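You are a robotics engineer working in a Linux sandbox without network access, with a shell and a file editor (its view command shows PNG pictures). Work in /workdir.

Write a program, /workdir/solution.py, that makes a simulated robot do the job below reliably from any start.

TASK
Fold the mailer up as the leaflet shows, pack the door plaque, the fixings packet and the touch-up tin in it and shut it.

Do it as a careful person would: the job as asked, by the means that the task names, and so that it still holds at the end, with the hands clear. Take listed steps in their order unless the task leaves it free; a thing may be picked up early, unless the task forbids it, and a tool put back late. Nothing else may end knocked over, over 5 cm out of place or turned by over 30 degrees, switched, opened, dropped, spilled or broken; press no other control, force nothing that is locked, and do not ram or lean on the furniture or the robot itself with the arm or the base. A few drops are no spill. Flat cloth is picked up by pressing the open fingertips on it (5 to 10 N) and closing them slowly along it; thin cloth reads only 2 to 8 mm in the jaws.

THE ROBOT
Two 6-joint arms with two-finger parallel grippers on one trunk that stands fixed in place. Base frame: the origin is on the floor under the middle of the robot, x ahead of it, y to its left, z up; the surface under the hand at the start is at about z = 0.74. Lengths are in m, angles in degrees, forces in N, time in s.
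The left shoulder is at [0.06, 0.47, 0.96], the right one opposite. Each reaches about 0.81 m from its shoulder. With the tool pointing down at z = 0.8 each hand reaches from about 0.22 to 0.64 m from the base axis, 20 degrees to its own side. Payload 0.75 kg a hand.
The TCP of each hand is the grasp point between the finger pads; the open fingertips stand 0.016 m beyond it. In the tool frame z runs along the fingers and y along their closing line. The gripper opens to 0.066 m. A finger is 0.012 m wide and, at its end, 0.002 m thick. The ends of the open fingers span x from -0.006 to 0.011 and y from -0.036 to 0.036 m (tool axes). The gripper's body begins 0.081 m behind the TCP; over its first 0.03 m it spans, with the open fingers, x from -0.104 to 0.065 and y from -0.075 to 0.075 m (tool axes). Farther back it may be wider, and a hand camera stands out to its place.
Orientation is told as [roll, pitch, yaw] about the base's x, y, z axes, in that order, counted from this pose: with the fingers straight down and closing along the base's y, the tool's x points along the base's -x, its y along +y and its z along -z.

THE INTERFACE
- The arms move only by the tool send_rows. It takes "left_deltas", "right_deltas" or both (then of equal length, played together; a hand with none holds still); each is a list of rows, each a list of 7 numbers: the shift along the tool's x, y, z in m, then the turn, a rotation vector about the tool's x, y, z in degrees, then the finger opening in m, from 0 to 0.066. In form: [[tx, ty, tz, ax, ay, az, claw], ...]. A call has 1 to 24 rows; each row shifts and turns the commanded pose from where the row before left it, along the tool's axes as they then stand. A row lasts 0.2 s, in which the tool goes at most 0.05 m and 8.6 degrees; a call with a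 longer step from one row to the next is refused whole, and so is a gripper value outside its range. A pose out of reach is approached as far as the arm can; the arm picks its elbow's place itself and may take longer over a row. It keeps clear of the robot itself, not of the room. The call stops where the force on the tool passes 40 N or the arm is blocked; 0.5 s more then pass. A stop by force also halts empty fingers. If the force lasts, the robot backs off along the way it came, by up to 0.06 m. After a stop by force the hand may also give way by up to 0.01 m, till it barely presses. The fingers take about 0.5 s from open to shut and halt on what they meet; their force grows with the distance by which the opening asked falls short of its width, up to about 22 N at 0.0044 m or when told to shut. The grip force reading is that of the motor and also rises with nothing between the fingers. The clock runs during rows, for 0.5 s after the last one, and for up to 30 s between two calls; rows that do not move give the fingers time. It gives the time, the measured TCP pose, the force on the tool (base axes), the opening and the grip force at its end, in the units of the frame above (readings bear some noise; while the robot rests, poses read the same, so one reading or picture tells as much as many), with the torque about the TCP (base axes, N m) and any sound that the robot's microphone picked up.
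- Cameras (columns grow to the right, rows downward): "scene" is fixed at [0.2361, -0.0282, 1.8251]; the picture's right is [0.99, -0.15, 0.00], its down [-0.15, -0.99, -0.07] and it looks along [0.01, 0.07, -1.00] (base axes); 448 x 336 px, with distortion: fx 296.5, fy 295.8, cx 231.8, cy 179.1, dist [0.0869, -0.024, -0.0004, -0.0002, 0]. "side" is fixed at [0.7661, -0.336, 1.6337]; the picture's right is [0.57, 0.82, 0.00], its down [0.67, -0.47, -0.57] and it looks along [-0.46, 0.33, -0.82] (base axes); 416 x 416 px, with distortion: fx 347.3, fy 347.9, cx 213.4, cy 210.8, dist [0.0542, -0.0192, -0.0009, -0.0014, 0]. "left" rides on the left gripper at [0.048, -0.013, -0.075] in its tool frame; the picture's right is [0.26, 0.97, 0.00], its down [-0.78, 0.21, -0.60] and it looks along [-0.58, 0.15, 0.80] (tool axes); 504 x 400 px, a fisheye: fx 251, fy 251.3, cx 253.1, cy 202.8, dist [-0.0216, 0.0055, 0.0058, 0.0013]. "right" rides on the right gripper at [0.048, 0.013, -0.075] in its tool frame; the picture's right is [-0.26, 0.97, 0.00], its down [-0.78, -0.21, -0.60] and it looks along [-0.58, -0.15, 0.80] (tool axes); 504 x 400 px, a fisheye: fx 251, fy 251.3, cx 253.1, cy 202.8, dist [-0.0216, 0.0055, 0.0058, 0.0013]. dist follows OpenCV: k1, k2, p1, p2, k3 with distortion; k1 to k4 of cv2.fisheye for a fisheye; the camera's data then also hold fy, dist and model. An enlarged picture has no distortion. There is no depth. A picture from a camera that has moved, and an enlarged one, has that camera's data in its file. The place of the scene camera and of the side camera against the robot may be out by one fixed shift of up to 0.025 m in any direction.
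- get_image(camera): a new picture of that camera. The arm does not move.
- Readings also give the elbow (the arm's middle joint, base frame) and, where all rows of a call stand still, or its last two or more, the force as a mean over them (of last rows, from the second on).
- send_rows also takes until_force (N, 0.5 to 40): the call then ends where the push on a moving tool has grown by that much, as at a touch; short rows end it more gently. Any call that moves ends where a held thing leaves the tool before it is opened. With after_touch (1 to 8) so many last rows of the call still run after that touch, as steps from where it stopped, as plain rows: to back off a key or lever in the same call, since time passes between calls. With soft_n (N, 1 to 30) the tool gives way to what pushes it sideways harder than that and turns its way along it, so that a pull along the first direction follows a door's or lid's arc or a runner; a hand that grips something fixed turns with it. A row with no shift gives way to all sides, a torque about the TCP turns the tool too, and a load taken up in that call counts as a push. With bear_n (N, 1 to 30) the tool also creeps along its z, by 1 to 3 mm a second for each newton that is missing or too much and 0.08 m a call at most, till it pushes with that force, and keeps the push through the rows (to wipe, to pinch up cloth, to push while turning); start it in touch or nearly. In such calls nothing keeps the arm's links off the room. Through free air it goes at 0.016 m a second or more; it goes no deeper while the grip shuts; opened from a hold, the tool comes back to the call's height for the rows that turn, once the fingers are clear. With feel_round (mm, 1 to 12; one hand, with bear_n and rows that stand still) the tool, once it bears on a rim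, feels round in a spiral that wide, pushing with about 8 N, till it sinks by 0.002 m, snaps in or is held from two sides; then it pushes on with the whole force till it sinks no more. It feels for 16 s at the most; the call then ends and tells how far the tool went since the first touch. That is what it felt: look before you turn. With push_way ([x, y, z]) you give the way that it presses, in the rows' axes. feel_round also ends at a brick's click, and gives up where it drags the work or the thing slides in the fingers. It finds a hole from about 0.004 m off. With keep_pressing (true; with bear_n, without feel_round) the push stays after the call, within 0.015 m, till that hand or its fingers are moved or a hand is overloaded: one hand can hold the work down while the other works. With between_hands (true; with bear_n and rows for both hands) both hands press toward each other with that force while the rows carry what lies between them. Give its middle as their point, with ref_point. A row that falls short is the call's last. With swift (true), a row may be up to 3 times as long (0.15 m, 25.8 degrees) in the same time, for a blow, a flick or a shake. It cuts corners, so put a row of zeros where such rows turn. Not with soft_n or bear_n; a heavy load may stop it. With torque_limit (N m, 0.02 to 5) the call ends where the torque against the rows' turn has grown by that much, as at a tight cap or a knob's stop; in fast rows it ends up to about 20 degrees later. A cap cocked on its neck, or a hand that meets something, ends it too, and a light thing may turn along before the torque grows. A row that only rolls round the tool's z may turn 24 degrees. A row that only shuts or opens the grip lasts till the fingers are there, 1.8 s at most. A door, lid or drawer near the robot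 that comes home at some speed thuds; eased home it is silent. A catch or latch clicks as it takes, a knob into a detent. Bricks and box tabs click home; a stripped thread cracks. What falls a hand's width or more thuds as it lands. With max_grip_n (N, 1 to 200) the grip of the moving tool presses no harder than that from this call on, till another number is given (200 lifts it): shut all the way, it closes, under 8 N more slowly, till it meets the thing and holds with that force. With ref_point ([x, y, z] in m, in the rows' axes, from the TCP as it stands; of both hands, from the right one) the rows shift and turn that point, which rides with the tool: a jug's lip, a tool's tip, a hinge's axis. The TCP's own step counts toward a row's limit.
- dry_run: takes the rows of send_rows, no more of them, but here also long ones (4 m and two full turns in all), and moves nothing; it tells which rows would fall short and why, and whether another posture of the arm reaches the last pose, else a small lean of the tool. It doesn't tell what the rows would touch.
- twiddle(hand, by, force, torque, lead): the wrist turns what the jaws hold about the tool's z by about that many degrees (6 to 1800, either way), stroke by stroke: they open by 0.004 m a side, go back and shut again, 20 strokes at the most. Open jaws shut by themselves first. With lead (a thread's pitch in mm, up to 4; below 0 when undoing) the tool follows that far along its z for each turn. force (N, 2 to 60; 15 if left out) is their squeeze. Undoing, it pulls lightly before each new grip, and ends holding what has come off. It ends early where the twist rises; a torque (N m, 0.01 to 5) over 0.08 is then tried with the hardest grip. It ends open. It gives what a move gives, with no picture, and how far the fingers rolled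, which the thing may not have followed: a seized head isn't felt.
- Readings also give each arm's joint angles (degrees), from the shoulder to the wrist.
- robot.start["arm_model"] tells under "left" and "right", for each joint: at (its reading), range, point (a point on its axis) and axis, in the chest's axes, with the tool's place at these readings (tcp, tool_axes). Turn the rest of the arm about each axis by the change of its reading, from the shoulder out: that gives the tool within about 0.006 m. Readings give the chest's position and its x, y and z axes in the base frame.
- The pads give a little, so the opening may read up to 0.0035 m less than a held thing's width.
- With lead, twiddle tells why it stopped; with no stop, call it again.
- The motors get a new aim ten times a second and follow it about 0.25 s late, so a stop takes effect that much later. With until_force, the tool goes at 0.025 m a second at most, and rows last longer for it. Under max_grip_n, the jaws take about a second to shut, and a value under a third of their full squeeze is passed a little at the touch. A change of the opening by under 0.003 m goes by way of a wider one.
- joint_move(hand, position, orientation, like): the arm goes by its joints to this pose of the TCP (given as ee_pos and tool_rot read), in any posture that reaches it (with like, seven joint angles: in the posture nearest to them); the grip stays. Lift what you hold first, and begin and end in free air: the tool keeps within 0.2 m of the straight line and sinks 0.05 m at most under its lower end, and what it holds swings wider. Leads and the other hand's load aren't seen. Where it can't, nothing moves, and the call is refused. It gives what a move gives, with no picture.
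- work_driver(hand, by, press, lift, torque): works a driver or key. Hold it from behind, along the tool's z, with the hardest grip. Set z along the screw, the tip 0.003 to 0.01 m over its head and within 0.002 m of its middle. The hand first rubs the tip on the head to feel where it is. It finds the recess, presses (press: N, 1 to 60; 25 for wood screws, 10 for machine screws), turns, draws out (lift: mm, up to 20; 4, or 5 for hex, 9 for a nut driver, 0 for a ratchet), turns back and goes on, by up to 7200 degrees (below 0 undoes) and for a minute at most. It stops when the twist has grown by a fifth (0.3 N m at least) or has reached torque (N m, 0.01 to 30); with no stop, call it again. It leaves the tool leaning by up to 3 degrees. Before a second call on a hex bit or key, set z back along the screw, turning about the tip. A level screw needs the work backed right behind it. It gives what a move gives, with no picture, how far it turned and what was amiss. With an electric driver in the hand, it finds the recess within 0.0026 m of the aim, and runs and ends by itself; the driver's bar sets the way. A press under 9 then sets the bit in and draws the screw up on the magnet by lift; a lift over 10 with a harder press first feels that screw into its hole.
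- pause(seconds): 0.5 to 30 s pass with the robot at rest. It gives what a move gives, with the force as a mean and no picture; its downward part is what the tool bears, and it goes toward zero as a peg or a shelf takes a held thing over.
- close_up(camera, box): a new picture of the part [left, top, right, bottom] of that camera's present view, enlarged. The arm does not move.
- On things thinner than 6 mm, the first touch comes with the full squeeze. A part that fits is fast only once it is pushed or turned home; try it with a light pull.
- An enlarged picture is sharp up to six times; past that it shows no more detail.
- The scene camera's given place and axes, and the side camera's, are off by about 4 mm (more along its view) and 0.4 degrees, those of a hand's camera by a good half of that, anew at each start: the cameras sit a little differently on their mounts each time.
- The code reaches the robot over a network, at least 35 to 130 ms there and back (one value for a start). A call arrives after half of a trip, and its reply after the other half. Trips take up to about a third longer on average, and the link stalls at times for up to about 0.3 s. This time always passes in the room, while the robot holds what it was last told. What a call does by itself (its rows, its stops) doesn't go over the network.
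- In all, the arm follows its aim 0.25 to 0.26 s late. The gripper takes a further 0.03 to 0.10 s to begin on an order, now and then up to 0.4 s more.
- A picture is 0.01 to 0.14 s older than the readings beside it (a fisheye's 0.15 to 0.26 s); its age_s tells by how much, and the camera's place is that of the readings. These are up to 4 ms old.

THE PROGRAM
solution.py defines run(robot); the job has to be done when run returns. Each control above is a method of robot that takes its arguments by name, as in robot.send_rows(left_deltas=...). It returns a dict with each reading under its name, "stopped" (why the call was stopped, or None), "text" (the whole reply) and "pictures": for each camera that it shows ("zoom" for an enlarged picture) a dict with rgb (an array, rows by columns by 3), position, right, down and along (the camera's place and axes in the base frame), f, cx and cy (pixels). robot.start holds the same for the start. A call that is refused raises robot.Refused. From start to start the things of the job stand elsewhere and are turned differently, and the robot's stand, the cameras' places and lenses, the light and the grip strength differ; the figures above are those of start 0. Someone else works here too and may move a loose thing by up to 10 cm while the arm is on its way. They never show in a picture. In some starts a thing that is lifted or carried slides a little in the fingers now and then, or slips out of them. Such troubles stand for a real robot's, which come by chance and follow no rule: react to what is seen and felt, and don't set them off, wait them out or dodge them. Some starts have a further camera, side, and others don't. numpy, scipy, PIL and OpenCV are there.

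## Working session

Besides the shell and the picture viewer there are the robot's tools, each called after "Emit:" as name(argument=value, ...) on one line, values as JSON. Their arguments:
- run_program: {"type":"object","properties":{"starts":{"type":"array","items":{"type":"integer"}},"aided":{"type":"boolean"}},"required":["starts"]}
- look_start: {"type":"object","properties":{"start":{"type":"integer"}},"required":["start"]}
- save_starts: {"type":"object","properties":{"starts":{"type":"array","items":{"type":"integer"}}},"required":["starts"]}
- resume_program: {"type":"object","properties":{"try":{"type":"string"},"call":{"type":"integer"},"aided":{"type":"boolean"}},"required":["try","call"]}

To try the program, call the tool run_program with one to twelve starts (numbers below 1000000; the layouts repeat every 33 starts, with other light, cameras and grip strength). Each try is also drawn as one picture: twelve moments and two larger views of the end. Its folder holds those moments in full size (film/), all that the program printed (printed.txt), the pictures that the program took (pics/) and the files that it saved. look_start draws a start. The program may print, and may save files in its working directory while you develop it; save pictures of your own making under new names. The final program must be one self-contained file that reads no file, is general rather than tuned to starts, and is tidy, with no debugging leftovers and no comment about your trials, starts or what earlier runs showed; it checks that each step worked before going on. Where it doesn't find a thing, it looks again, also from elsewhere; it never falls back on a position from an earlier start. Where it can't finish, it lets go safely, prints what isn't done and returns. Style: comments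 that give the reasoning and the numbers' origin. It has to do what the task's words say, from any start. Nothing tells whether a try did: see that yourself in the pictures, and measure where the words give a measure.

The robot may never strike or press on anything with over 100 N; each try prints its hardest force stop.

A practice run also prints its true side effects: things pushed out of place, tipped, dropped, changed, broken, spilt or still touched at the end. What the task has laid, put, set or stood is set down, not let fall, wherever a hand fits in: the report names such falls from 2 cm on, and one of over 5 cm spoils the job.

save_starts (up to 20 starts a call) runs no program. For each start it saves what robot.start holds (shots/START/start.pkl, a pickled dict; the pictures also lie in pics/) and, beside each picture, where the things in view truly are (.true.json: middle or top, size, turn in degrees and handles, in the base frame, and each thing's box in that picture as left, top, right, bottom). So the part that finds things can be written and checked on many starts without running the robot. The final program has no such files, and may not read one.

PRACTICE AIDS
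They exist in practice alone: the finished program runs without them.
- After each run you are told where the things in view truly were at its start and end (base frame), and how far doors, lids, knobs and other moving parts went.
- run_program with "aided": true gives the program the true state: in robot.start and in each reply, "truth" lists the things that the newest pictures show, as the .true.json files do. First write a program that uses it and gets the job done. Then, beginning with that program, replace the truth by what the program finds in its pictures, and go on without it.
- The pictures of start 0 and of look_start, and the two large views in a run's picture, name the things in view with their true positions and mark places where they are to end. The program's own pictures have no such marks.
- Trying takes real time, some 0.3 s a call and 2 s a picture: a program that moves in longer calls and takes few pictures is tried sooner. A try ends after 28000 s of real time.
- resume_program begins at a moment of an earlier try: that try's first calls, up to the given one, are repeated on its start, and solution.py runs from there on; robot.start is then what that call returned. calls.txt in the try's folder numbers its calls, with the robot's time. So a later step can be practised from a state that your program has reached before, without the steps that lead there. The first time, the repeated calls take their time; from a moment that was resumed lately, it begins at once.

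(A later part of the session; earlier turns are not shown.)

Emit:
resume_program(try="043_start27", call=29, aided=true)

```text
start 27: the program ran to its end; ended at 94 s after 23 calls; force stops 0; side effects: mailer is still touched; picture: runs/044_start27/film.png
truly, at the start (base frame, m): mailer middle [0.324, -0.002, 0.741], turned -87.0 degrees; door plaque middle [0.3, 0.336, 0.748], turned 127.0 degrees; mailer inside top [0.328, -0.002, 0.743], turned -87.0 degrees; fixings packet middle [0.381, -0.291, 0.748], turned 132.0 degrees; touch-up tin middle [0.486, -0.314, 0.748], turned -162.0 degrees; mailer left back ear middle [0.403, 0.116, 0.741], turned to 0.0 degrees (shut 90.0, open 0.0); mailer left lid wing middle [0.49, 0.112, 0.741], turned to 0.0 degrees (shut 90.0, open 0.0); mailer left outer wall middle [0.317, 0.124, 0.741], turned to -0.0 degrees (shut 90.0, open 0.0); mailer left wall top middle [0.316, 0.16, 0.741], turned to 0.0 degrees (shut 90.0, open 0.0); mailer back wall middle [0.41, 0.002, 0.741], turned to -0.0 degrees (shut 90.0, open 0.0); mailer left inner wall middle [0.314, 0.195, 0.741], turned to 0.0 degrees (shut 90.0, open 0.0); mailer lid middle [0.495, 0.006, 0.741], turned to -0.0 degrees (shut 90.0, open 0.0); mailer left front ear middle [0.233, 0.107, 0.741], turned to -0.0 degrees (shut 90.0, open 0.0); mailer tuck flap middle [0.576, 0.011, 0.741], turned to -0.0 degrees (shut 90.0, open 0.0); mailer front wall middle [0.238, -0.006, 0.741], turned to 0.0 degrees (shut 90.0, open 0.0); mailer right back ear middle [0.414, -0.111, 0.741], turned to 0.0 degrees (shut 90.0, open 0.0)
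truly, at the end (base frame, m): mailer middle [0.402, -0.021, 0.741], turned -91.0 degrees; door plaque middle [0.3, 0.336, 0.748], turned 127.0 degrees; mailer inside top [0.406, -0.021, 0.743], turned -91.0 degrees; fixings packet middle [0.384, -0.293, 0.748], turned 127.0 degrees; touch-up tin middle [0.486, -0.314, 0.748], turned -162.0 degrees; mailer right lid wing middle [0.504, -0.128, 0.847], turned to -8.4 degrees (shut 90.0, open 0.0); mailer front wall middle [0.316, -0.02, 0.742], turned to 0.2 degrees (shut 90.0, open 0.0); mailer right back ear middle [0.464, -0.135, 0.771], turned to -0.4 degrees (shut 90.0, open 0.0); mailer right outer wall middle [0.4, -0.147, 0.742], turned to 0.0 degrees (shut 90.0, open 0.0); mailer right front ear middle [0.316, -0.134, 0.742], turned to 0.1 degrees (shut 90.0, open 0.0); mailer back wall middle [0.466, -0.022, 0.773], turned to 72.8 degrees (shut 90.0, open 0.0); mailer right wall top middle [0.4, -0.183, 0.742], turned to 0.5 degrees (shut 90.0, open 0.0); mailer right inner wall middle [0.4, -0.218, 0.742], turned to 0.1 degrees (shut 90.0, open 0.0); mailer lid middle [0.502, -0.022, 0.849], turned to -13.4 degrees (shut 90.0, open 0.0); mailer left front ear middle [0.318, 0.094, 0.742], turned to 0.1 degrees (shut 90.0, open 0.0); mailer left outer wall middle [0.403, 0.105, 0.741], turned to 0.0 degrees (shut 90.0, open 0.0)
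truly, parts that move: mailer left back ear turns from 90 (shut) to 0 (open) degrees: 0 at the start, 0 to 0.1 on the way, 0 at the end; mailer left lid wing turns from 90 (shut) to 0 (open) degrees: 0 at the start, 0 to 0 on the way, 0 at the end; mailer left outer wall turns from 90 (shut) to 0 (open) degrees: -0 at the start, -0 to -0 on the way, 0 at the end; mailer left wall top turns from 90 (shut) to 0 (open) degrees: 0 at the start, 0 to 1 on the way, 1 at the end; mailer back wall turns from 90 (shut) to 0 (open) degrees: -0 at the start, -0 to 133.9 on the way, 72.8 at the end; mailer left inner wall turns from 90 (shut) to 0 (open) degrees: 0 at the start, -0.1 to 0 on the way, -0.1 at the end; mailer lid turns from 90 (shut) to 0 (open) degrees: -0 at the start, -31.9 to 22 on the way, -13.4 at the end; mailer left front ear turns from 90 (shut) to 0 (open) degrees: -0 at the start, -0 to 0.1 on the way, 0.1 at the end
held 75s R[115,130,20] M[0,0,1]+0 t0 back=21.1 earBR=0.1 front=0.2 lid=9.5 wingR=1.3
in 77s R[78,114,15] M[-1,0,1]+0 t0 back=23.1 earBR=0.3 front=0.2 lid=9.3 wingR=3
45 79s R[75,96,39] M[-1,0,1]+0 t0 back=44.5 earBR=1.4 front=0.2 lid=3.5 wingR=-2.2
0.0372
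85 80s R[76,60,58] M[-1,0,1]+0 t0 back=84.4 earBR=1.4 front=0.2 lid=-11.7 wingR=-12.3
0.0372
115 82s R[76,31,53] M[-1,-1,1]+0 t0 back=114.4 earBR=1.4 front=0.2 lid=-17.8 wingR=-35.1
0.038
130 84s R[76,20,48] M[-1,-1,1]+0 t0 back=126.1 earBR=0.9 front=0.2 lid=-16.8 wingR=-12.3
0.0375
145 86s R[76,16,44] M[-1,-1,1]+0 t0 back=133.2 earBR=0.1 front=0.2 lid=-30.6 wingR=-1.3
0.0375
held 90s R[76,15,44] M[-1,-1,1]-1 t0 back=133.9 earBR=-0 front=0.2 lid=-31.9 wingR=-1
105 92s R[76,35,55] M[-1,-1,1]-1 t0 back=109.6 earBR=-0.4 front=0.2 lid=-14.4 wingR=-8.1
rest 94s R[135,69,92] M[-1,-1,1]-1 t0 back=73.4 earBR=-0.4 front=0.2 lid=-13.4 wingR=-8.4
== back3 call 52
```

```bash
cd /workdir; ls; wc -l *.py; cat core.py
```

```text
__pycache__
cache
chk.py
core.py
dev.py
har.py
lib0.py
pics
runs
shots
solution.py
stages.py
start0
tools
view
vis.py
vis2.py
  112 chk.py
  268 core.py
   86 dev.py
   78 har.py
   81 lib0.py
    3 solution.py
   42 stages.py
  110 vis.py
   58 vis2.py
  838 total
import numpy as np
import cv2
from scipy.optimize import least_squares
from scipy.spatial.transform import Rotation

HANDS = ("left", "right")
TABLE = 0.74
R_DOWN = np.diag([-1.0, 1.0, -1.0])
TIP = np.array([0.003, 0.0, 0.0163])
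MAX_OPEN = 0.066
JOINTS = [0, 1, 3, 4, 5, 6]
LAG = np.radians([[-0.15, -1.85, -0.3, -0.1, -0.3, -0.3], [0.15, 0.25, 0.65, 0.3, 0.1, 0.1]])


STIFFNESS = np.array([140, 170, 250, 70, 100, 30.0])


def rot(v):
    return cv2.Rodrigues(np.asarray(v, float))[0]


def rotvec(R):
    return Rotation.from_matrix(R).as_rotvec()


def unit(v):
    v = np.asarray(v, float)
    return v / np.linalg.norm(v)


def frame(z, y):
    z = unit(z)
    y = unit(np.asarray(y, float) - z * np.dot(y, z))
    return np.stack([np.cross(y, z), y, z], 1)


def project(c, P):
    P = np.atleast_2d(P) - c["position"]
    x, y, z = P @ c["right"], P @ c["down"], P @ c["along"]
    if c.get("model") == "fisheye":
        r = np.hypot(x, y) + 1e-12
        th = np.minimum(np.arctan2(r, z), 1.5)
        k = c["dist"]
        d = th * (1 + k[0] * th**2 + k[1] * th**4 + k[2] * th**6 + k[3] * th**8)
        u, v = d * x / r, d * y / r
    else:
        z = np.maximum(z, 1e-3)
        u, v = x / z, y / z
        if c.get("model") == "radial":
            k1, k2, p1, p2, k3 = c["dist"]
            r2 = np.minimum(u * u + v * v, 1.5)
            s = 1 + k1 * r2 + k2 * r2**2 + k3 * r2**3
            u, v = (u * s + 2 * p1 * u * v + p2 * (r2 + 2 * u * u),
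                    v * s + p1 * (r2 + 2 * v * v) + 2 * p2 * u * v)
    return np.stack([c["f"] * u + c["cx"], c.get("fy", c["f"]) * v + c["cy"]], 1)


def carried(c, R, t):
    """The camera after the rigid motion x -> R x + t."""
    d = dict(c, position=R @ c["position"] + t)
    for k in ("right", "down", "along"):
        d[k] = R @ c[k]
    return d


def nudged(c, x, about):
    R = rot(x[:3])
    return carried(c, R, about - R @ about + x[3:])


class Arm:
    """th: 6 joint offsets, 3 base shift, 2 base tilt, 6 camera mount"""
    PRIOR = np.r_[[0.03, 0.02, 0.02, 0.07, 0.07, 0.05], [0.01] * 3, [0.002] * 2, [0.003] * 3, [0.0025] * 3]

    def __init__(self, name, start):
        m = start["arm_model"][name]
        self.name = name
        chest, axes = np.array(start["chest position"]), np.array(start["chest axes"]).T
        self.at = np.radians(m["at"])[JOINTS]
        self.limits = np.radians(m["range"])[JOINTS]
        self.axes = [axes @ unit(m["axis"][j]) for j in JOINTS]
        self.points = [chest + axes @ m["point"][j] for j in JOINTS]
        self.tcp = chest + axes @ m["tcp"]
        self.tool = Rotation.from_matrix(axes @ np.array(m["tool_axes"]).T).as_matrix()
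        self.th = np.zeros(17)
        self.read(start)
        self.aim = self.pose_read
        self.goal_q = self.q.copy()
        self.side = np.zeros(6)
        self.push = np.zeros(3)
        self.bend = np.zeros(6)
        self.lag = LAG.copy()
        self.grip = min(self.opening, MAX_OPEN)

    def fk(self, q):
        R, t, A, O = np.eye(3), np.zeros(3), [], []
        for a, o, d in zip(self.axes, self.points, q - self.at):
            a, o = R @ a, R @ o + t
            Q = rot(a * d)
            R, t = Q @ R, Q @ (t - o) + o
            A.append(a)
            O.append(o)
        p = R @ self.tcp + t
        return p, R @ self.tool, np.vstack([np.transpose(A), np.cross(A, p - np.array(O)).T])

    def true(self, q, th=None):
        th = self.th if th is None else th
        p, R, J = self.fk(q + th[:6])
        Q = rot([th[9], th[10], 0])
        return self.points[1] + Q @ (p - self.points[1]) + th[6:9], Q @ R, J

    def ik(self, p, R, q, model=None):
        for _ in range(40):
            p1, R1, J = (model or self.true)(q)
            e = np.r_[rotvec(R @ R1.T), p - p1]
            if np.abs(e).max() < 1e-5:
                return q
            dq = np.linalg.solve(J.T @ J + 1e-6 * np.eye(6), J.T @ e)
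            q = q + dq * min(1, 0.3 / np.abs(dq).max())
        return None

    def read(self, r):
        n = self.name
        R = Rotation.from_euler("xyz", r[n + "_tool_rot"], degrees=True).as_matrix() @ R_DOWN
        self.pose_read = (np.array(r[n + "_ee_pos"]), R)
        q = np.radians(r[n + "_joint angles"])[JOINTS]
        fine = self.ik(*self.pose_read, q, self.fk)
        self.q = fine if fine is not None and np.abs(fine - q).max() < 0.01 else q
        self.opening = r[n + "_opening"]
        self.force = np.array(r[n + "_wrist_force"])

    @property
    def pose(self):
        return self.true(self.q)[:2]

    @property
    def goal(self):
        return self.true(self.goal_q)[:2]

    def in_tool(self, c):
        p, R = self.pose_read
        return carried(c, R.T, -R.T @ p)

    def camera(self, c_tool, q=None, th=None):
        th = self.th if th is None else th
        p, R, _ = self.true(self.q if q is None else q, th)
        return carried(nudged(c_tool, th[11:], c_tool["position"]), R, p)

    def row(self, q, grip, push):
        _, R, J = self.fk(q)
        bend = J.T @ np.r_[np.cross(R @ TIP, push), push] / STIFFNESS
        self.side = np.clip(self.side + (q + bend - self.goal_q - self.bend) / np.radians(0.15), -1, 1)
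        self.goal_q, self.grip, self.push, self.bend = q, grip, push, bend
        lag = self.lag[0] + (self.lag[1] - self.lag[0]) * (self.side + 1) / 2
        lag[1] *= np.hypot(*(self.aim[0] - self.points[1])[:2]) / 0.5
        p, R, _ = self.fk(q + bend + lag)
        p0, R0 = self.aim
        self.aim = (p, R)
        return [*map(float, R0.T @ (p - p0)), *map(float, np.degrees(rotvec(R0.T @ R))), float(grip)]

    def learn(self, joints, gain):
        for j in np.flatnonzero(joints & (np.abs(self.side) > 0.99)):
            k = int(self.side[j] > 0)
            self.lag[k, j] += gain * np.clip(self.goal_q[j] - self.q[j], -0.015, 0.015)
        self.lag = np.clip(self.lag, LAG - 0.025, LAG + 0.025)
        self.lag[1] = np.maximum(self.lag[1], self.lag[0] + 0.4 * (LAG[1] - LAG[0]))

    def resync(self):
        self.aim = self.pose_read
        self.goal_q = self.q.copy()
        self.side, self.push, self.bend = np.zeros(6), np.zeros(3), np.zeros(6)


class Trouble(Exception):
    pass


class Body:
    def __init__(self, robot):
        self.robot = robot
        self.reply = robot.start
        self.arm = {h: Arm(h, robot.start) for h in HANDS}
        self.sounds = []

    def take(self, r):
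        self.reply = r
        for a in self.arm.values():
            a.read(r)
        return r

    def jump(self, hand, p, R):
        a = self.arm[hand]
        q = a.ik(np.asarray(p, float), R, a.goal_q)
        p, R, _ = a.fk(q)
        rpy = Rotation.from_matrix(R @ R_DOWN).as_euler("xyz", degrees=True)
        like = np.insert(np.degrees(q), 2, 0)
        self.take(self.robot.joint_move(hand=hand, position=p.tolist(), orientation=rpy.tolist(), like=like.tolist()))
        a.aim, a.goal_q = (p, R), q
        a.side[:] = 0

    def move(self, step=0.025, turn=6.5, **ways):
        """ways: hand -> list of (p, R, opening); the hands pass their n-th waypoints together."""
        opts = {k: ways.pop(k) for k in list(ways) if k not in HANDS}
        ways = {h: w for h, w in ways.items() if w}
        state = {h: (*self.arm[h].goal, self.arm[h].grip, self.arm[h].push, self.arm[h].goal_q) for h in ways}
        plan = {h: [] for h in ways}
        for i in range(max(map(len, ways.values()))):
            legs, n = {}, 1
            for h, w in ways.items():
                p, R, g, F, _ = state[h]
                p2, R2, g2, F2 = (*w[i], np.zeros(3))[:4] if i < len(w) and w[i] is not None else (p, R, g, F)
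                legs[h] = (p2 - p, rotvec(R.T @ R2), g if g2 is None else g2, F2 - F)
                n = max(n, np.linalg.norm(legs[h][0]) / step, np.degrees(np.linalg.norm(legs[h][1])) / turn, np.linalg.norm(F2 - F) / 3)
            n = int(np.ceil(n - 1e-3))
            for h, (dp, dr, g, dF) in legs.items():
                p, R, _, F, q = state[h]
                a = self.arm[h]
                for k in range(1, n + 1):
                    q = a.ik(p + dp * k / n, R @ rot(dr * k / n), q)
                    if q is None or np.any(q < a.limits[:, 0]) or np.any(q > a.limits[:, 1]):
                        raise Trouble(f"the {h} hand cannot reach {np.round(p + dp * k / n, 3)} {q if q is None else np.degrees(q).round()}")
                    plan[h].append((q, g, F + dF * k / n))
                state[h] = (p + dp, R @ rot(dr), g, F + dF, q)
        return self.send(plan, **opts)

    def send(self, plan, free=False, **opts):
        before = {h: self.arm[h].q for h in plan}
        rows = {h: [] for h in plan}
        for steps in zip(*plan.values()):
            new = [np.array(self.arm[h].row(*x)) for h, x in zip(plan, steps)]
            n = int(1 + max(max(np.linalg.norm(d[:3]) / 0.048, np.linalg.norm(d[3:6]) / 8.4) for d in new))
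            for h, d in zip(plan, new):
                rows[h] += [[*(d[:3] @ rot(np.radians(d[3:6]) * k / n) / n).tolist(), *(d[3:6] / n).tolist(), float(d[6])] for k in range(n)]
        for k in range(0, max(map(len, rows.values())), 24):
            r = self.take(self.robot.send_rows(**{h + "_deltas": rows[h][k:k + 24] for h in rows}, **opts))
            extra = [l for l in r["text"].split("\n") if not l.startswith(("time", "left_", "right_", "chest", "stops so far")) and "joints allow" not in l]
            stopped = r["stopped"] or "out of reach" in r["text"]
            if extra:
                print("   >>", r["time"], extra)
            if stopped:
                break
        if stopped:
            for a in self.arm.values():
                a.resync()
        elif free:
            for h in plan:
                a = self.arm[h]
                last = plan[h][-1][0] - (plan[h][-2][0] if len(plan[h]) > 1 else before[h])
                a.learn((np.abs(a.q - before[h]) > np.radians(0.3)) & (np.abs(last) > np.radians(0.1)), 0.4)
        return not stopped

    def error(self, hand):
        a = self.arm[hand]
        return a.pose[0] - a.goal[0]

    def settle(self, *hands, tol=0.0008, tries=4):
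        for _ in range(tries):
            todo = [h for h in hands if np.linalg.norm(self.error(h)) > tol]
            if not todo:
                return True
            for h in todo:
                a = self.arm[h]
                e = a.goal_q - a.q
                off = np.abs(e) > np.radians([0.05, 0.05, 0.08, 0.15, 0.12, 0.3])
                a.learn(off & (e * a.side > 0), 0.9)
                a.side = np.where(off, np.sign(e), a.side)
            self.send({h: [(self.arm[h].goal_q, self.arm[h].grip, self.arm[h].push)] * 2 for h in todo})
        return False
```

```bash
cd /workdir; cat dev.py har.py stages.py
```

```text
import sys,time,pickle,os
from core import *
from vis2 import *
from vis import fit_cam
from lib0 import truth, zoom
np.set_printoptions(precision=2,suppress=True,linewidth=200)
SHORT={'front wall':'front','back wall':'back','lid':'lid','tuck flap':'tuck'}
for s,n in(('left','L'),('right','R')):
    for a,b in(('outer wall','outer'),('wall top','top'),('inner wall','inner'),('back ear','earB'),('front ear','earF'),('lid wing','wing')): SHORT[f'{s} {a}']=b+n
def tang(r): return {SHORT[n[7:]]:t['now'] for n,t in truth(r).items() if 'now' in t}
class Box:
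    def __init__(s,x,y,yaw): s.set(x,y,yaw)
    def set(s,x,y,yaw): s.o=np.array([x,y,TABLE]); s.yaw=yaw; s.R=rot([0,0,yaw])
    def p(s,*v): return s.o+s.R@np.array(v,float)/1000
    def inv(s,p): return s.R.T@(p-s.o)*1000
    def pose(s,tip,z,y,g=0,finger=0,F=(0,0,0)):
        R=s.R@frame(z,y); return (s.p(*tip)-R@(TIP+[0,finger*g/2,0]),R,g,s.R@np.array(F,float))
    def tip(s,a,finger=0):
        p,R=a.pose; return s.inv(p+R@(TIP+[0,finger*a.opening/2,0])).round(1)
def tbox(r):
    m=truth(r)['mailer']; return Box(*m['centre'][:2],np.radians(m['yaw']))
def tilt(deg,az):
    """tool axis leaning so that the hand lies toward azimuth az (box frame)"""
    a,z=np.radians(deg),np.radians(az); return np.array([-np.sin(a)*np.cos(z),-np.sin(a)*np.sin(z),-np.cos(a)])
def calibrate(B,box):
    views={h:[] for h in HANDS}; pics={h:[] for h in HANDS}
    for (x,y,z,lean,az,yaw) in((150,40,170,0,0,0),(150,110,120,15,0,-35),(190,60,90,35,0,-85),(130,-10,130,25,-40,-60),(120,150,110,20,60,10),(130,60,80,15,0,30)):
        W={}
        for h,s in(('left',-1),('right',1)):
            zz=tilt(lean,az)*[s,1,1]; yy=np.array([-np.cos(np.radians(yaw)),s*np.sin(np.radians(yaw)),0])
            W[h]=[box.pose((s*x,y,z),zz,yy,MAX_OPEN),None]
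        B.move(free=True,**W)
        for h in HANDS:
            a=B.arm[h]; ct=a.in_tool(B.robot.get_image(camera=h)['pictures'][h]); pics[h].append(ct)
            c=a.camera(ct); p=a.pose[0]; f=fit_cam(c,box.p(0,0,T),box.R,p)
            if f and f['n']>80: views[h].append((a.q.copy(),ct,f['cam'],p,sqrt_info(np.linalg.inv(f['cov'])/.5**2,np.r_[[.002]*3,[.0005]*3])))
    for h in HANDS:
        a=B.arm[h]; c=dict(pics[h][0],rgb=np.max([p['rgb'] for p in pics[h]],0)); x,H,q=fit_mount(c,a.opening)
        a.th,r=fit_arm(a,views[h],(x,sqrt_info(H/.4**2,np.r_[[.0005]*3,[.0003]*3])),box.o,box.R)
        print(h,'mount q',q,'res',r,'th',np.degrees(a.th[:6]),a.th[6:9]*1e3,np.degrees(a.th[9:14]),a.th[14:]*1e3)
    return views
def begin(robot):
    B=Body(robot); box=tbox(robot.start)
    B.move(free=True,step=.04,**{h:[(np.array([.33,s*.25,1.0]),R_DOWN,None)] for h,s in(('left',1),('right',-1))})
    key='/workdir/cache/th_%d.pkl'%int(1e4*abs(robot.start['left_ee_pos'][0])+1e7*abs(robot.start['right_ee_pos'][1]))
    if os.path.exists(key):
        for h,th in pickle.load(open(key,'rb')).items(): B.arm[h].th=th
    else:
        calibrate(B,box); pickle.dump({h:B.arm[h].th for h in HANDS},open(key.split('/')[-1],'wb'))
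    return B,box
def rep(B,box,tag='',f=(0,0)):
    r=B.reply; m=truth(r).get('mailer'); L,R=B.arm['left'],B.arm['right']
    mm='' if not m else f"M{box.inv(np.array(m['centre'])).round(0)} {m['yaw']} t{m['tilt']}"
    print(tag,r['time'],'L',box.tip(L,f[0]),(box.R.T@L.force).round(0),'R',box.tip(R,f[1]),(box.R.T@R.force).round(0),mm,' '.join(f'{k}={v:.0f}' for k,v in sorted(tang(r).items()) if abs(v)>.9))
def arc(H,u,th,r,t=0):
    """point of a flap with hinge point H, flat direction u (box frame): th degrees up, r along it, t off its mid-plane (inner side +)"""
    a=np.radians(th); u=np.array([*u,0.]); z=np.array([0,0,1.])
    return np.array([*H,1.5])+r*(u*np.cos(a)+z*np.sin(a))+t*(z*np.cos(a)-u*np.sin(a))
SG={'left':-1,'right':1}
def mir(v,s): return np.array(v,float)*[s,1,1]
def drag(B,box,to,X=125,dz=-6):
    P=lambda b,z:{h:[b.pose((s*X,0,z),mir(tilt(15,-20),s),[-1,0,0])] for h,s in SG.items()}
    B.move(**P(box,60),free=True); B.move(**P(box,12),free=True); B.move(**P(box,dz),step=.005); rep(B,box,'press')
    n=int(max(np.linalg.norm(to.o-box.o),abs(to.yaw-box.yaw)*.125)/.008)+1
    W=[P(Box(*(box.o+(to.o-box.o)*t)[:2],box.yaw+(to.yaw-box.yaw)*t),dz) for t in np.arange(1,n+1)/n]
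    B.move(**{h:[w[h][0] for w in W] for h in SG}); rep(B,to,'dragged')
    B.move(**P(to,12),step=.006); rep(B,to,'up'); B.move(**P(to,60),free=True)
    return tbox(B.reply)
LOG=[]
_take=Body.take
def take(s,r):
    _take(s,r)
    for h,a in s.arm.items():
        qc=a.ik(*a.aim,a.q,a.fk); J=a.fk(a.q)[2]
        if qc is not None: LOG.append((h,r['time'],a.q.copy(),qc,a.goal_q.copy(),a.side.copy(),J.T@np.r_[r[h+'_torque'],r[h+'_wrist_force']]))
    pickle.dump(LOG,open('log.pkl','wb'))
    return r
Body.take=take
def tipzoom(robot,a,finger,half=45,cache={}):
    h=a.name
    if h not in cache: cache[h]=Arm(h,robot.start).in_tool(robot.start['pictures'][h])
    c=nudged(cache[h],a.th[11:],cache[h]['position']); return zoom(robot,h,c,TIP+[0,finger*a.opening/2,0],half)
def seezoom(robot,a,P,half=45,cache={}):
    h=a.name
    if h not in cache: cache[h]=Arm(h,robot.start).in_tool(robot.start['pictures'][h])
    return zoom(robot,h,a.camera(cache[h]),P,half)
"""development harness: stages with checkpoints"""
from dev import *
import glob
Body.take=_take=sys.modules['dev']._take
class Counted:
    def __init__(s,robot,n=0): s.__dict__.update(r=robot,n=n,start=robot.start,Refused=robot.Refused)
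    def __getattr__(s,k):
        f=getattr(s.r,k)
        def g(**a):
            s.n+=1; return f(**a)
        return g
class S: pass
def save(s,name):
    B=s.B; rb=B.robot; rp=B.reply; B.robot=None; B.reply={k:v for k,v in rp.items() if k!='pictures'}
    pickle.dump((s,rb.n,rb.start),open(f'ck_{name}.pkl','wb')); B.robot=rb; B.reply=rp; print(f'== {name} call {rb.n}')
def play(robot,stages,resume=None):
    if resume:
        s,n,st=pickle.load(open(glob.glob('/workdir/runs/%03d_*/ck_%s.pkl'%resume)[0],'rb')); s.B.robot=Counted(robot,n); s.B.robot.start=st
        d=max(np.abs(np.array(robot.start[h+'_ee_pos'])-s.B.reply[h+'_ee_pos']).max() for h in HANDS)
        if d>.001: print('RESUME MISMATCH',d)
    else:
        s=S(); s.B,s.box=begin(Counted(robot))
    for f in stages:
        f(s); save(s,f.__name__)
def see(s,*cams):
    for c in cams or('scene','side'):
        if c in s.B.robot.start['pictures']: r=s.B.robot.get_image(camera=c)
    s.B.reply=dict(s.B.reply,truth=r['truth'])
def shot(s,P=(0,0,30),half=60,cam='side'):
    r=zoom(s.B.robot,cam,s.B.robot.start['pictures'][cam],s.box.p(*P),half); return r
def ints(v): return str(np.round(v).astype(int).tolist()).replace(' ','')
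def st(s,tag,keys=None,f=(0,0),force=False):
    B,box=s.B,s.box; r=B.reply; m=truth(r).get('mailer'); t=tang(r); o=f'{tag} {r["time"]:.0f}s'
    for h,k in zip(HANDS,f):
        if k is not None: o+=f' {h[0].upper()}'+ints(box.tip(B.arm[h],k))+('F'+ints(box.R.T@B.arm[h].force) if force else '')
    if m: o+=' M'+str(box.inv(np.array(m['centre'])).round().astype(int).tolist()).replace(' ','')+f"{m['yaw']-np.degrees(box.yaw):+.0f} t{m['tilt']}"
    print(o,' '.join(f'{k}={v:g}' for k,v in sorted(t.items()) if (k in keys if keys else abs(v)>.9)))
def drag(s,to,X=110,Y=40,F=5.5,lean=15,az=0):
    B,box=s.B,s.box
    P=lambda b,z,f=0,v=(0,0):{h:[b.pose((g*X,Y,z),mir(tilt(lean,az),g),[-1,0,0],F=(0,0,-f))] for h,g in SG.items()}
    B.move(**P(box,60),free=True); B.move(**P(box,12),free=True)
    B.move(**{h:P(box,3)[h]+P(box,3,F)[h] for h in SG},step=.005)
    n=int(max(np.linalg.norm(to.o-box.o),abs(to.yaw-box.yaw)*X/1000)/.006)+1
    W=[P(Box(*(box.o+(to.o-box.o)*t)[:2],box.yaw+(to.yaw-box.yaw)*t),3,F) for t in np.arange(1,n+1)/n]
    B.move(**{h:[w[h][0] for w in W]+[None] for h in SG}); s.box=to; st(s,'dragged',force=True)
    B.move(**{h:P(to,3)[h]+P(to,12)[h]+P(to,60)[h] for h in SG},step=.015)
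    s.box=tbox(B.reply)
LOC=pickle.load(open('/workdir/cache/loc.pkl','rb')); LAST={}
def tbox(r):
    T=truth(r); LAST.update(tang(r)); F=fold(LAST); A,W=[],[]
    if 'mailer' in T: A.append([0,0]); W.append(T['mailer']['centre'][:2])
    now=tang(r)
    for n,t in T.items():
        if 'now' not in t: continue
        k=SHORT[n[7:]]; j=k; ok=True
        while PANELS[j]['parent']: ok&=j in now; j=PANELS[j]['parent']
        if ok:
            for p,w in zip(LOC[k],(t['centre'],t['pivot'])): A.append((F[k][:3,:3]@p+F[k][:3,3])[:2]); W.append(w[:2])
    A=np.array(A)/1000; W=np.array(W); a,w=A-A.mean(0),W-W.mean(0)
    yaw=np.arctan2(np.sum(a[:,0]*w[:,1]-a[:,1]*w[:,0]),np.sum(a*w)) if len(A)>3 else np.radians(T['mailer']['yaw'])
    return Box(*(W.mean(0)-rot([0,0,yaw])[:2,:2]@A.mean(0)),yaw)
def fix(s): s.box=tbox(s.B.reply); return s.box
def torque(th,most,k):
    """hinge moment at th degrees for a hinge that has been bent to `most` before"""
    most=max(most,th,12); return max(0,k*np.radians(th-.65*(most-12)))
def RX(d): return rot([np.radians(d),0,0])
def notch(box,th,X,r,alpha,off,g,t=-1.5,most=0,T=0,k=1.0,load=1):
    """lower finger under the back wall's right corner"""
    Q=RX(th); a,o=np.radians([alpha,off]); ax=Q@np.array([np.cos(a)*np.cos(o),np.sin(a)*np.cos(o),np.sin(o)])
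    f=load*torque(th,most,k)/(r/1000)
    return box.pose(Q@[X,r,t]+[0,54,1.5],-ax,-Q[:,2],g,1,Q@[0,-T*f,f])
def ori(lean,az,roll):
    z=tilt(lean,az); a=np.radians(az); y0=np.array([np.sin(a),-np.cos(a),0]); return z,rot(z*np.radians(roll))@y0
def goto(s,to,tol=.008):
    for i in range(3):
        if np.linalg.norm(to.o-s.box.o)<tol and abs(to.yaw-s.box.yaw)<.045: break
        drag(s,Box(*(to.o+.07*(to.o-s.box.o))[:2],to.yaw+.2*(to.yaw-s.box.yaw)),Y=40 if min(to.o[0],s.box.o[0])<.34 else 0)
    print('at',s.box.o.round(3).tolist(),round(np.degrees(s.box.yaw),1))
from har import *
u=unit([.348,.937,0]); E=np.array([112,205.9,0])
def place(s): goto(s,Box(.30,-.025,np.radians(-110)))
def P(s,th,d,l=15,N=0,up=0,z=None,t=-1):
    Q=RX(th); p=Q@(E+u*d-[0,54,-t])+[0,54,1.5]
    if z is not None: p[2]=z
    return s.box.pose(p,tilt(l,69.6),-u,.04,-1,-N*Q@u+up*Q[:,2])
def H1(s,h,F=0): return s.box.pose((54,38,h),tilt(30,215),[-.6,.8,0],F=(0,0,-F))
def hold1(s):
    B=s.B
    B.move(left=[H1(s,60),H1(s,30)],right=[P(s,0,8,5,z=60),P(s,0,8,5,z=30)],free=True); see(s)
    B.move(left=[H1(s,12)],right=[P(s,0,8,5,z=12)],free=True); B.settle('left','right'); B.move(left=[H1(s,6),H1(s,6,14),None],step=.003); st(s,'held',force=True); s.h=H1(s,6,14); fix(s)
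K=('back','lid','wingR','earBR','front')
def back1(s):
    B=s.B; p=lambda tag:st(s,tag,K,f=(None,-1)); N,l=12,5
    B.move(right=[P(s,0,5,l,z=4),P(s,0,4,l,z=0),P(s,0,4,l,z=0,up=-3),None,P(s,0,-1,l,z=0,N=N,up=-2),None,P(s,0,-1,l,z=0,N=N,up=-6),None],step=.004); p('dig')
    B.move(right=[P(s,t,-1,l+t/2,N=N,up=1+t/20) for t in(0,3,6,9,12,15,18,21,24,27)]+[None]*5); p('up')
    B.move(right=[P(s,t,-1,l+t/2,N=N*t/27) for t in(22,17,12,8)]+[P(s,7,8,10)]); p('let go')
def back2(s):
    B=s.B; p=lambda tag:st(s,tag,K,f=(None,-1))
    B.move(right=[P(s,0,10,35,z=8),P(s,0,6,35,z=1),P(s,0,6,35,z=1,up=-3),None,P(s,0,-7,35,z=1,up=-2,N=2),None],step=.006); p('under')
    A=lambda t,most=0:P(s,t,-7,38,t=-3,up=torque(t,most,.4)/.145)
    B.move(right=[A(t) for t in range(4,31,4)]); p(30)
    B.move(right=[A(t) for t in range(34,71,4)]+[None]*10); p(70)
    B.move(right=[A(t,70) for t in range(66,33,-4)]+[P(s,33,25,38,t=-8)]); p('rest')
    B.move(left=[H1(s,6),H1(s,60),s.box.pose((-110,0,90),tilt(15,180),[-1,0,0])],right=[P(s,40,50,30),s.box.pose((170,100,150),tilt(15,0),[-1,0,0]),s.box.pose((110,0,90),tilt(15,0),[-1,0,0])]); fix(s)
def out(s): goto(s,Box(.40,-.02,np.radians(-92)))
def H2(s,h,F=0): return s.box.pose((50,-15,h),*ori(40,245,30),F=(0,0,-F))
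def back3(s):
    B=s.B; p=lambda tag:st(s,tag,K,f=(None,1)); r0=tang(B.reply)['back']; most=r0/.65+12
    def A(th,X=76,r=58,t=-1.5,load=1,m=most):
        al,off=[np.interp(th,[15,28,40,50,65,85,100,115,145],v) for v in([26,28,30,32,34,35,35,34,32],[25,20,10,3,-5,-14,-22,-30,-42])]
        return notch(s.box,th,X,r,al,off,.036,t,m,.3*(th>60),.48,load=load)
    B.move(left=[H2(s,60),H2(s,30)],right=[A(r0,150,85,40,0),A(r0,125,80,-6,0)],free=True); see(s)
    B.move(left=[H2(s,14)],right=[A(r0,112,76,-9,0)],free=True); B.settle('left','right'); B.move(left=[H2(s,7),H2(s,7,14),None],step=.003); fix(s); p('held')
    B.move(right=[A(r0,76,57,-9,0),None],step=.008); p('in')
    for a in(45,85,115,130,145):
        B.move(right=[A(t,t=np.interp(t,[r0,50],[-9,-1.5])) for t in np.linspace(r0 if a==45 else a0,a,7)[1:]]); a0=a; p(a); print(B.arm['right'].opening)
        if a in(115,145): shot(s,(40,30,80),90); shot(s,(40,30,80),50,'scene')
    B.take(B.robot.pause(seconds=3)); p('held')
    B.move(right=[A(t,m=145) for t in np.linspace(145,105,7)[1:]]); p(105)
    B.move(right=[A(t,m=145) for t in np.linspace(105,84,4)[1:]]+[A(84,76,58,-6,0),A(84,135,90,-6,0)]); p('rest')
```

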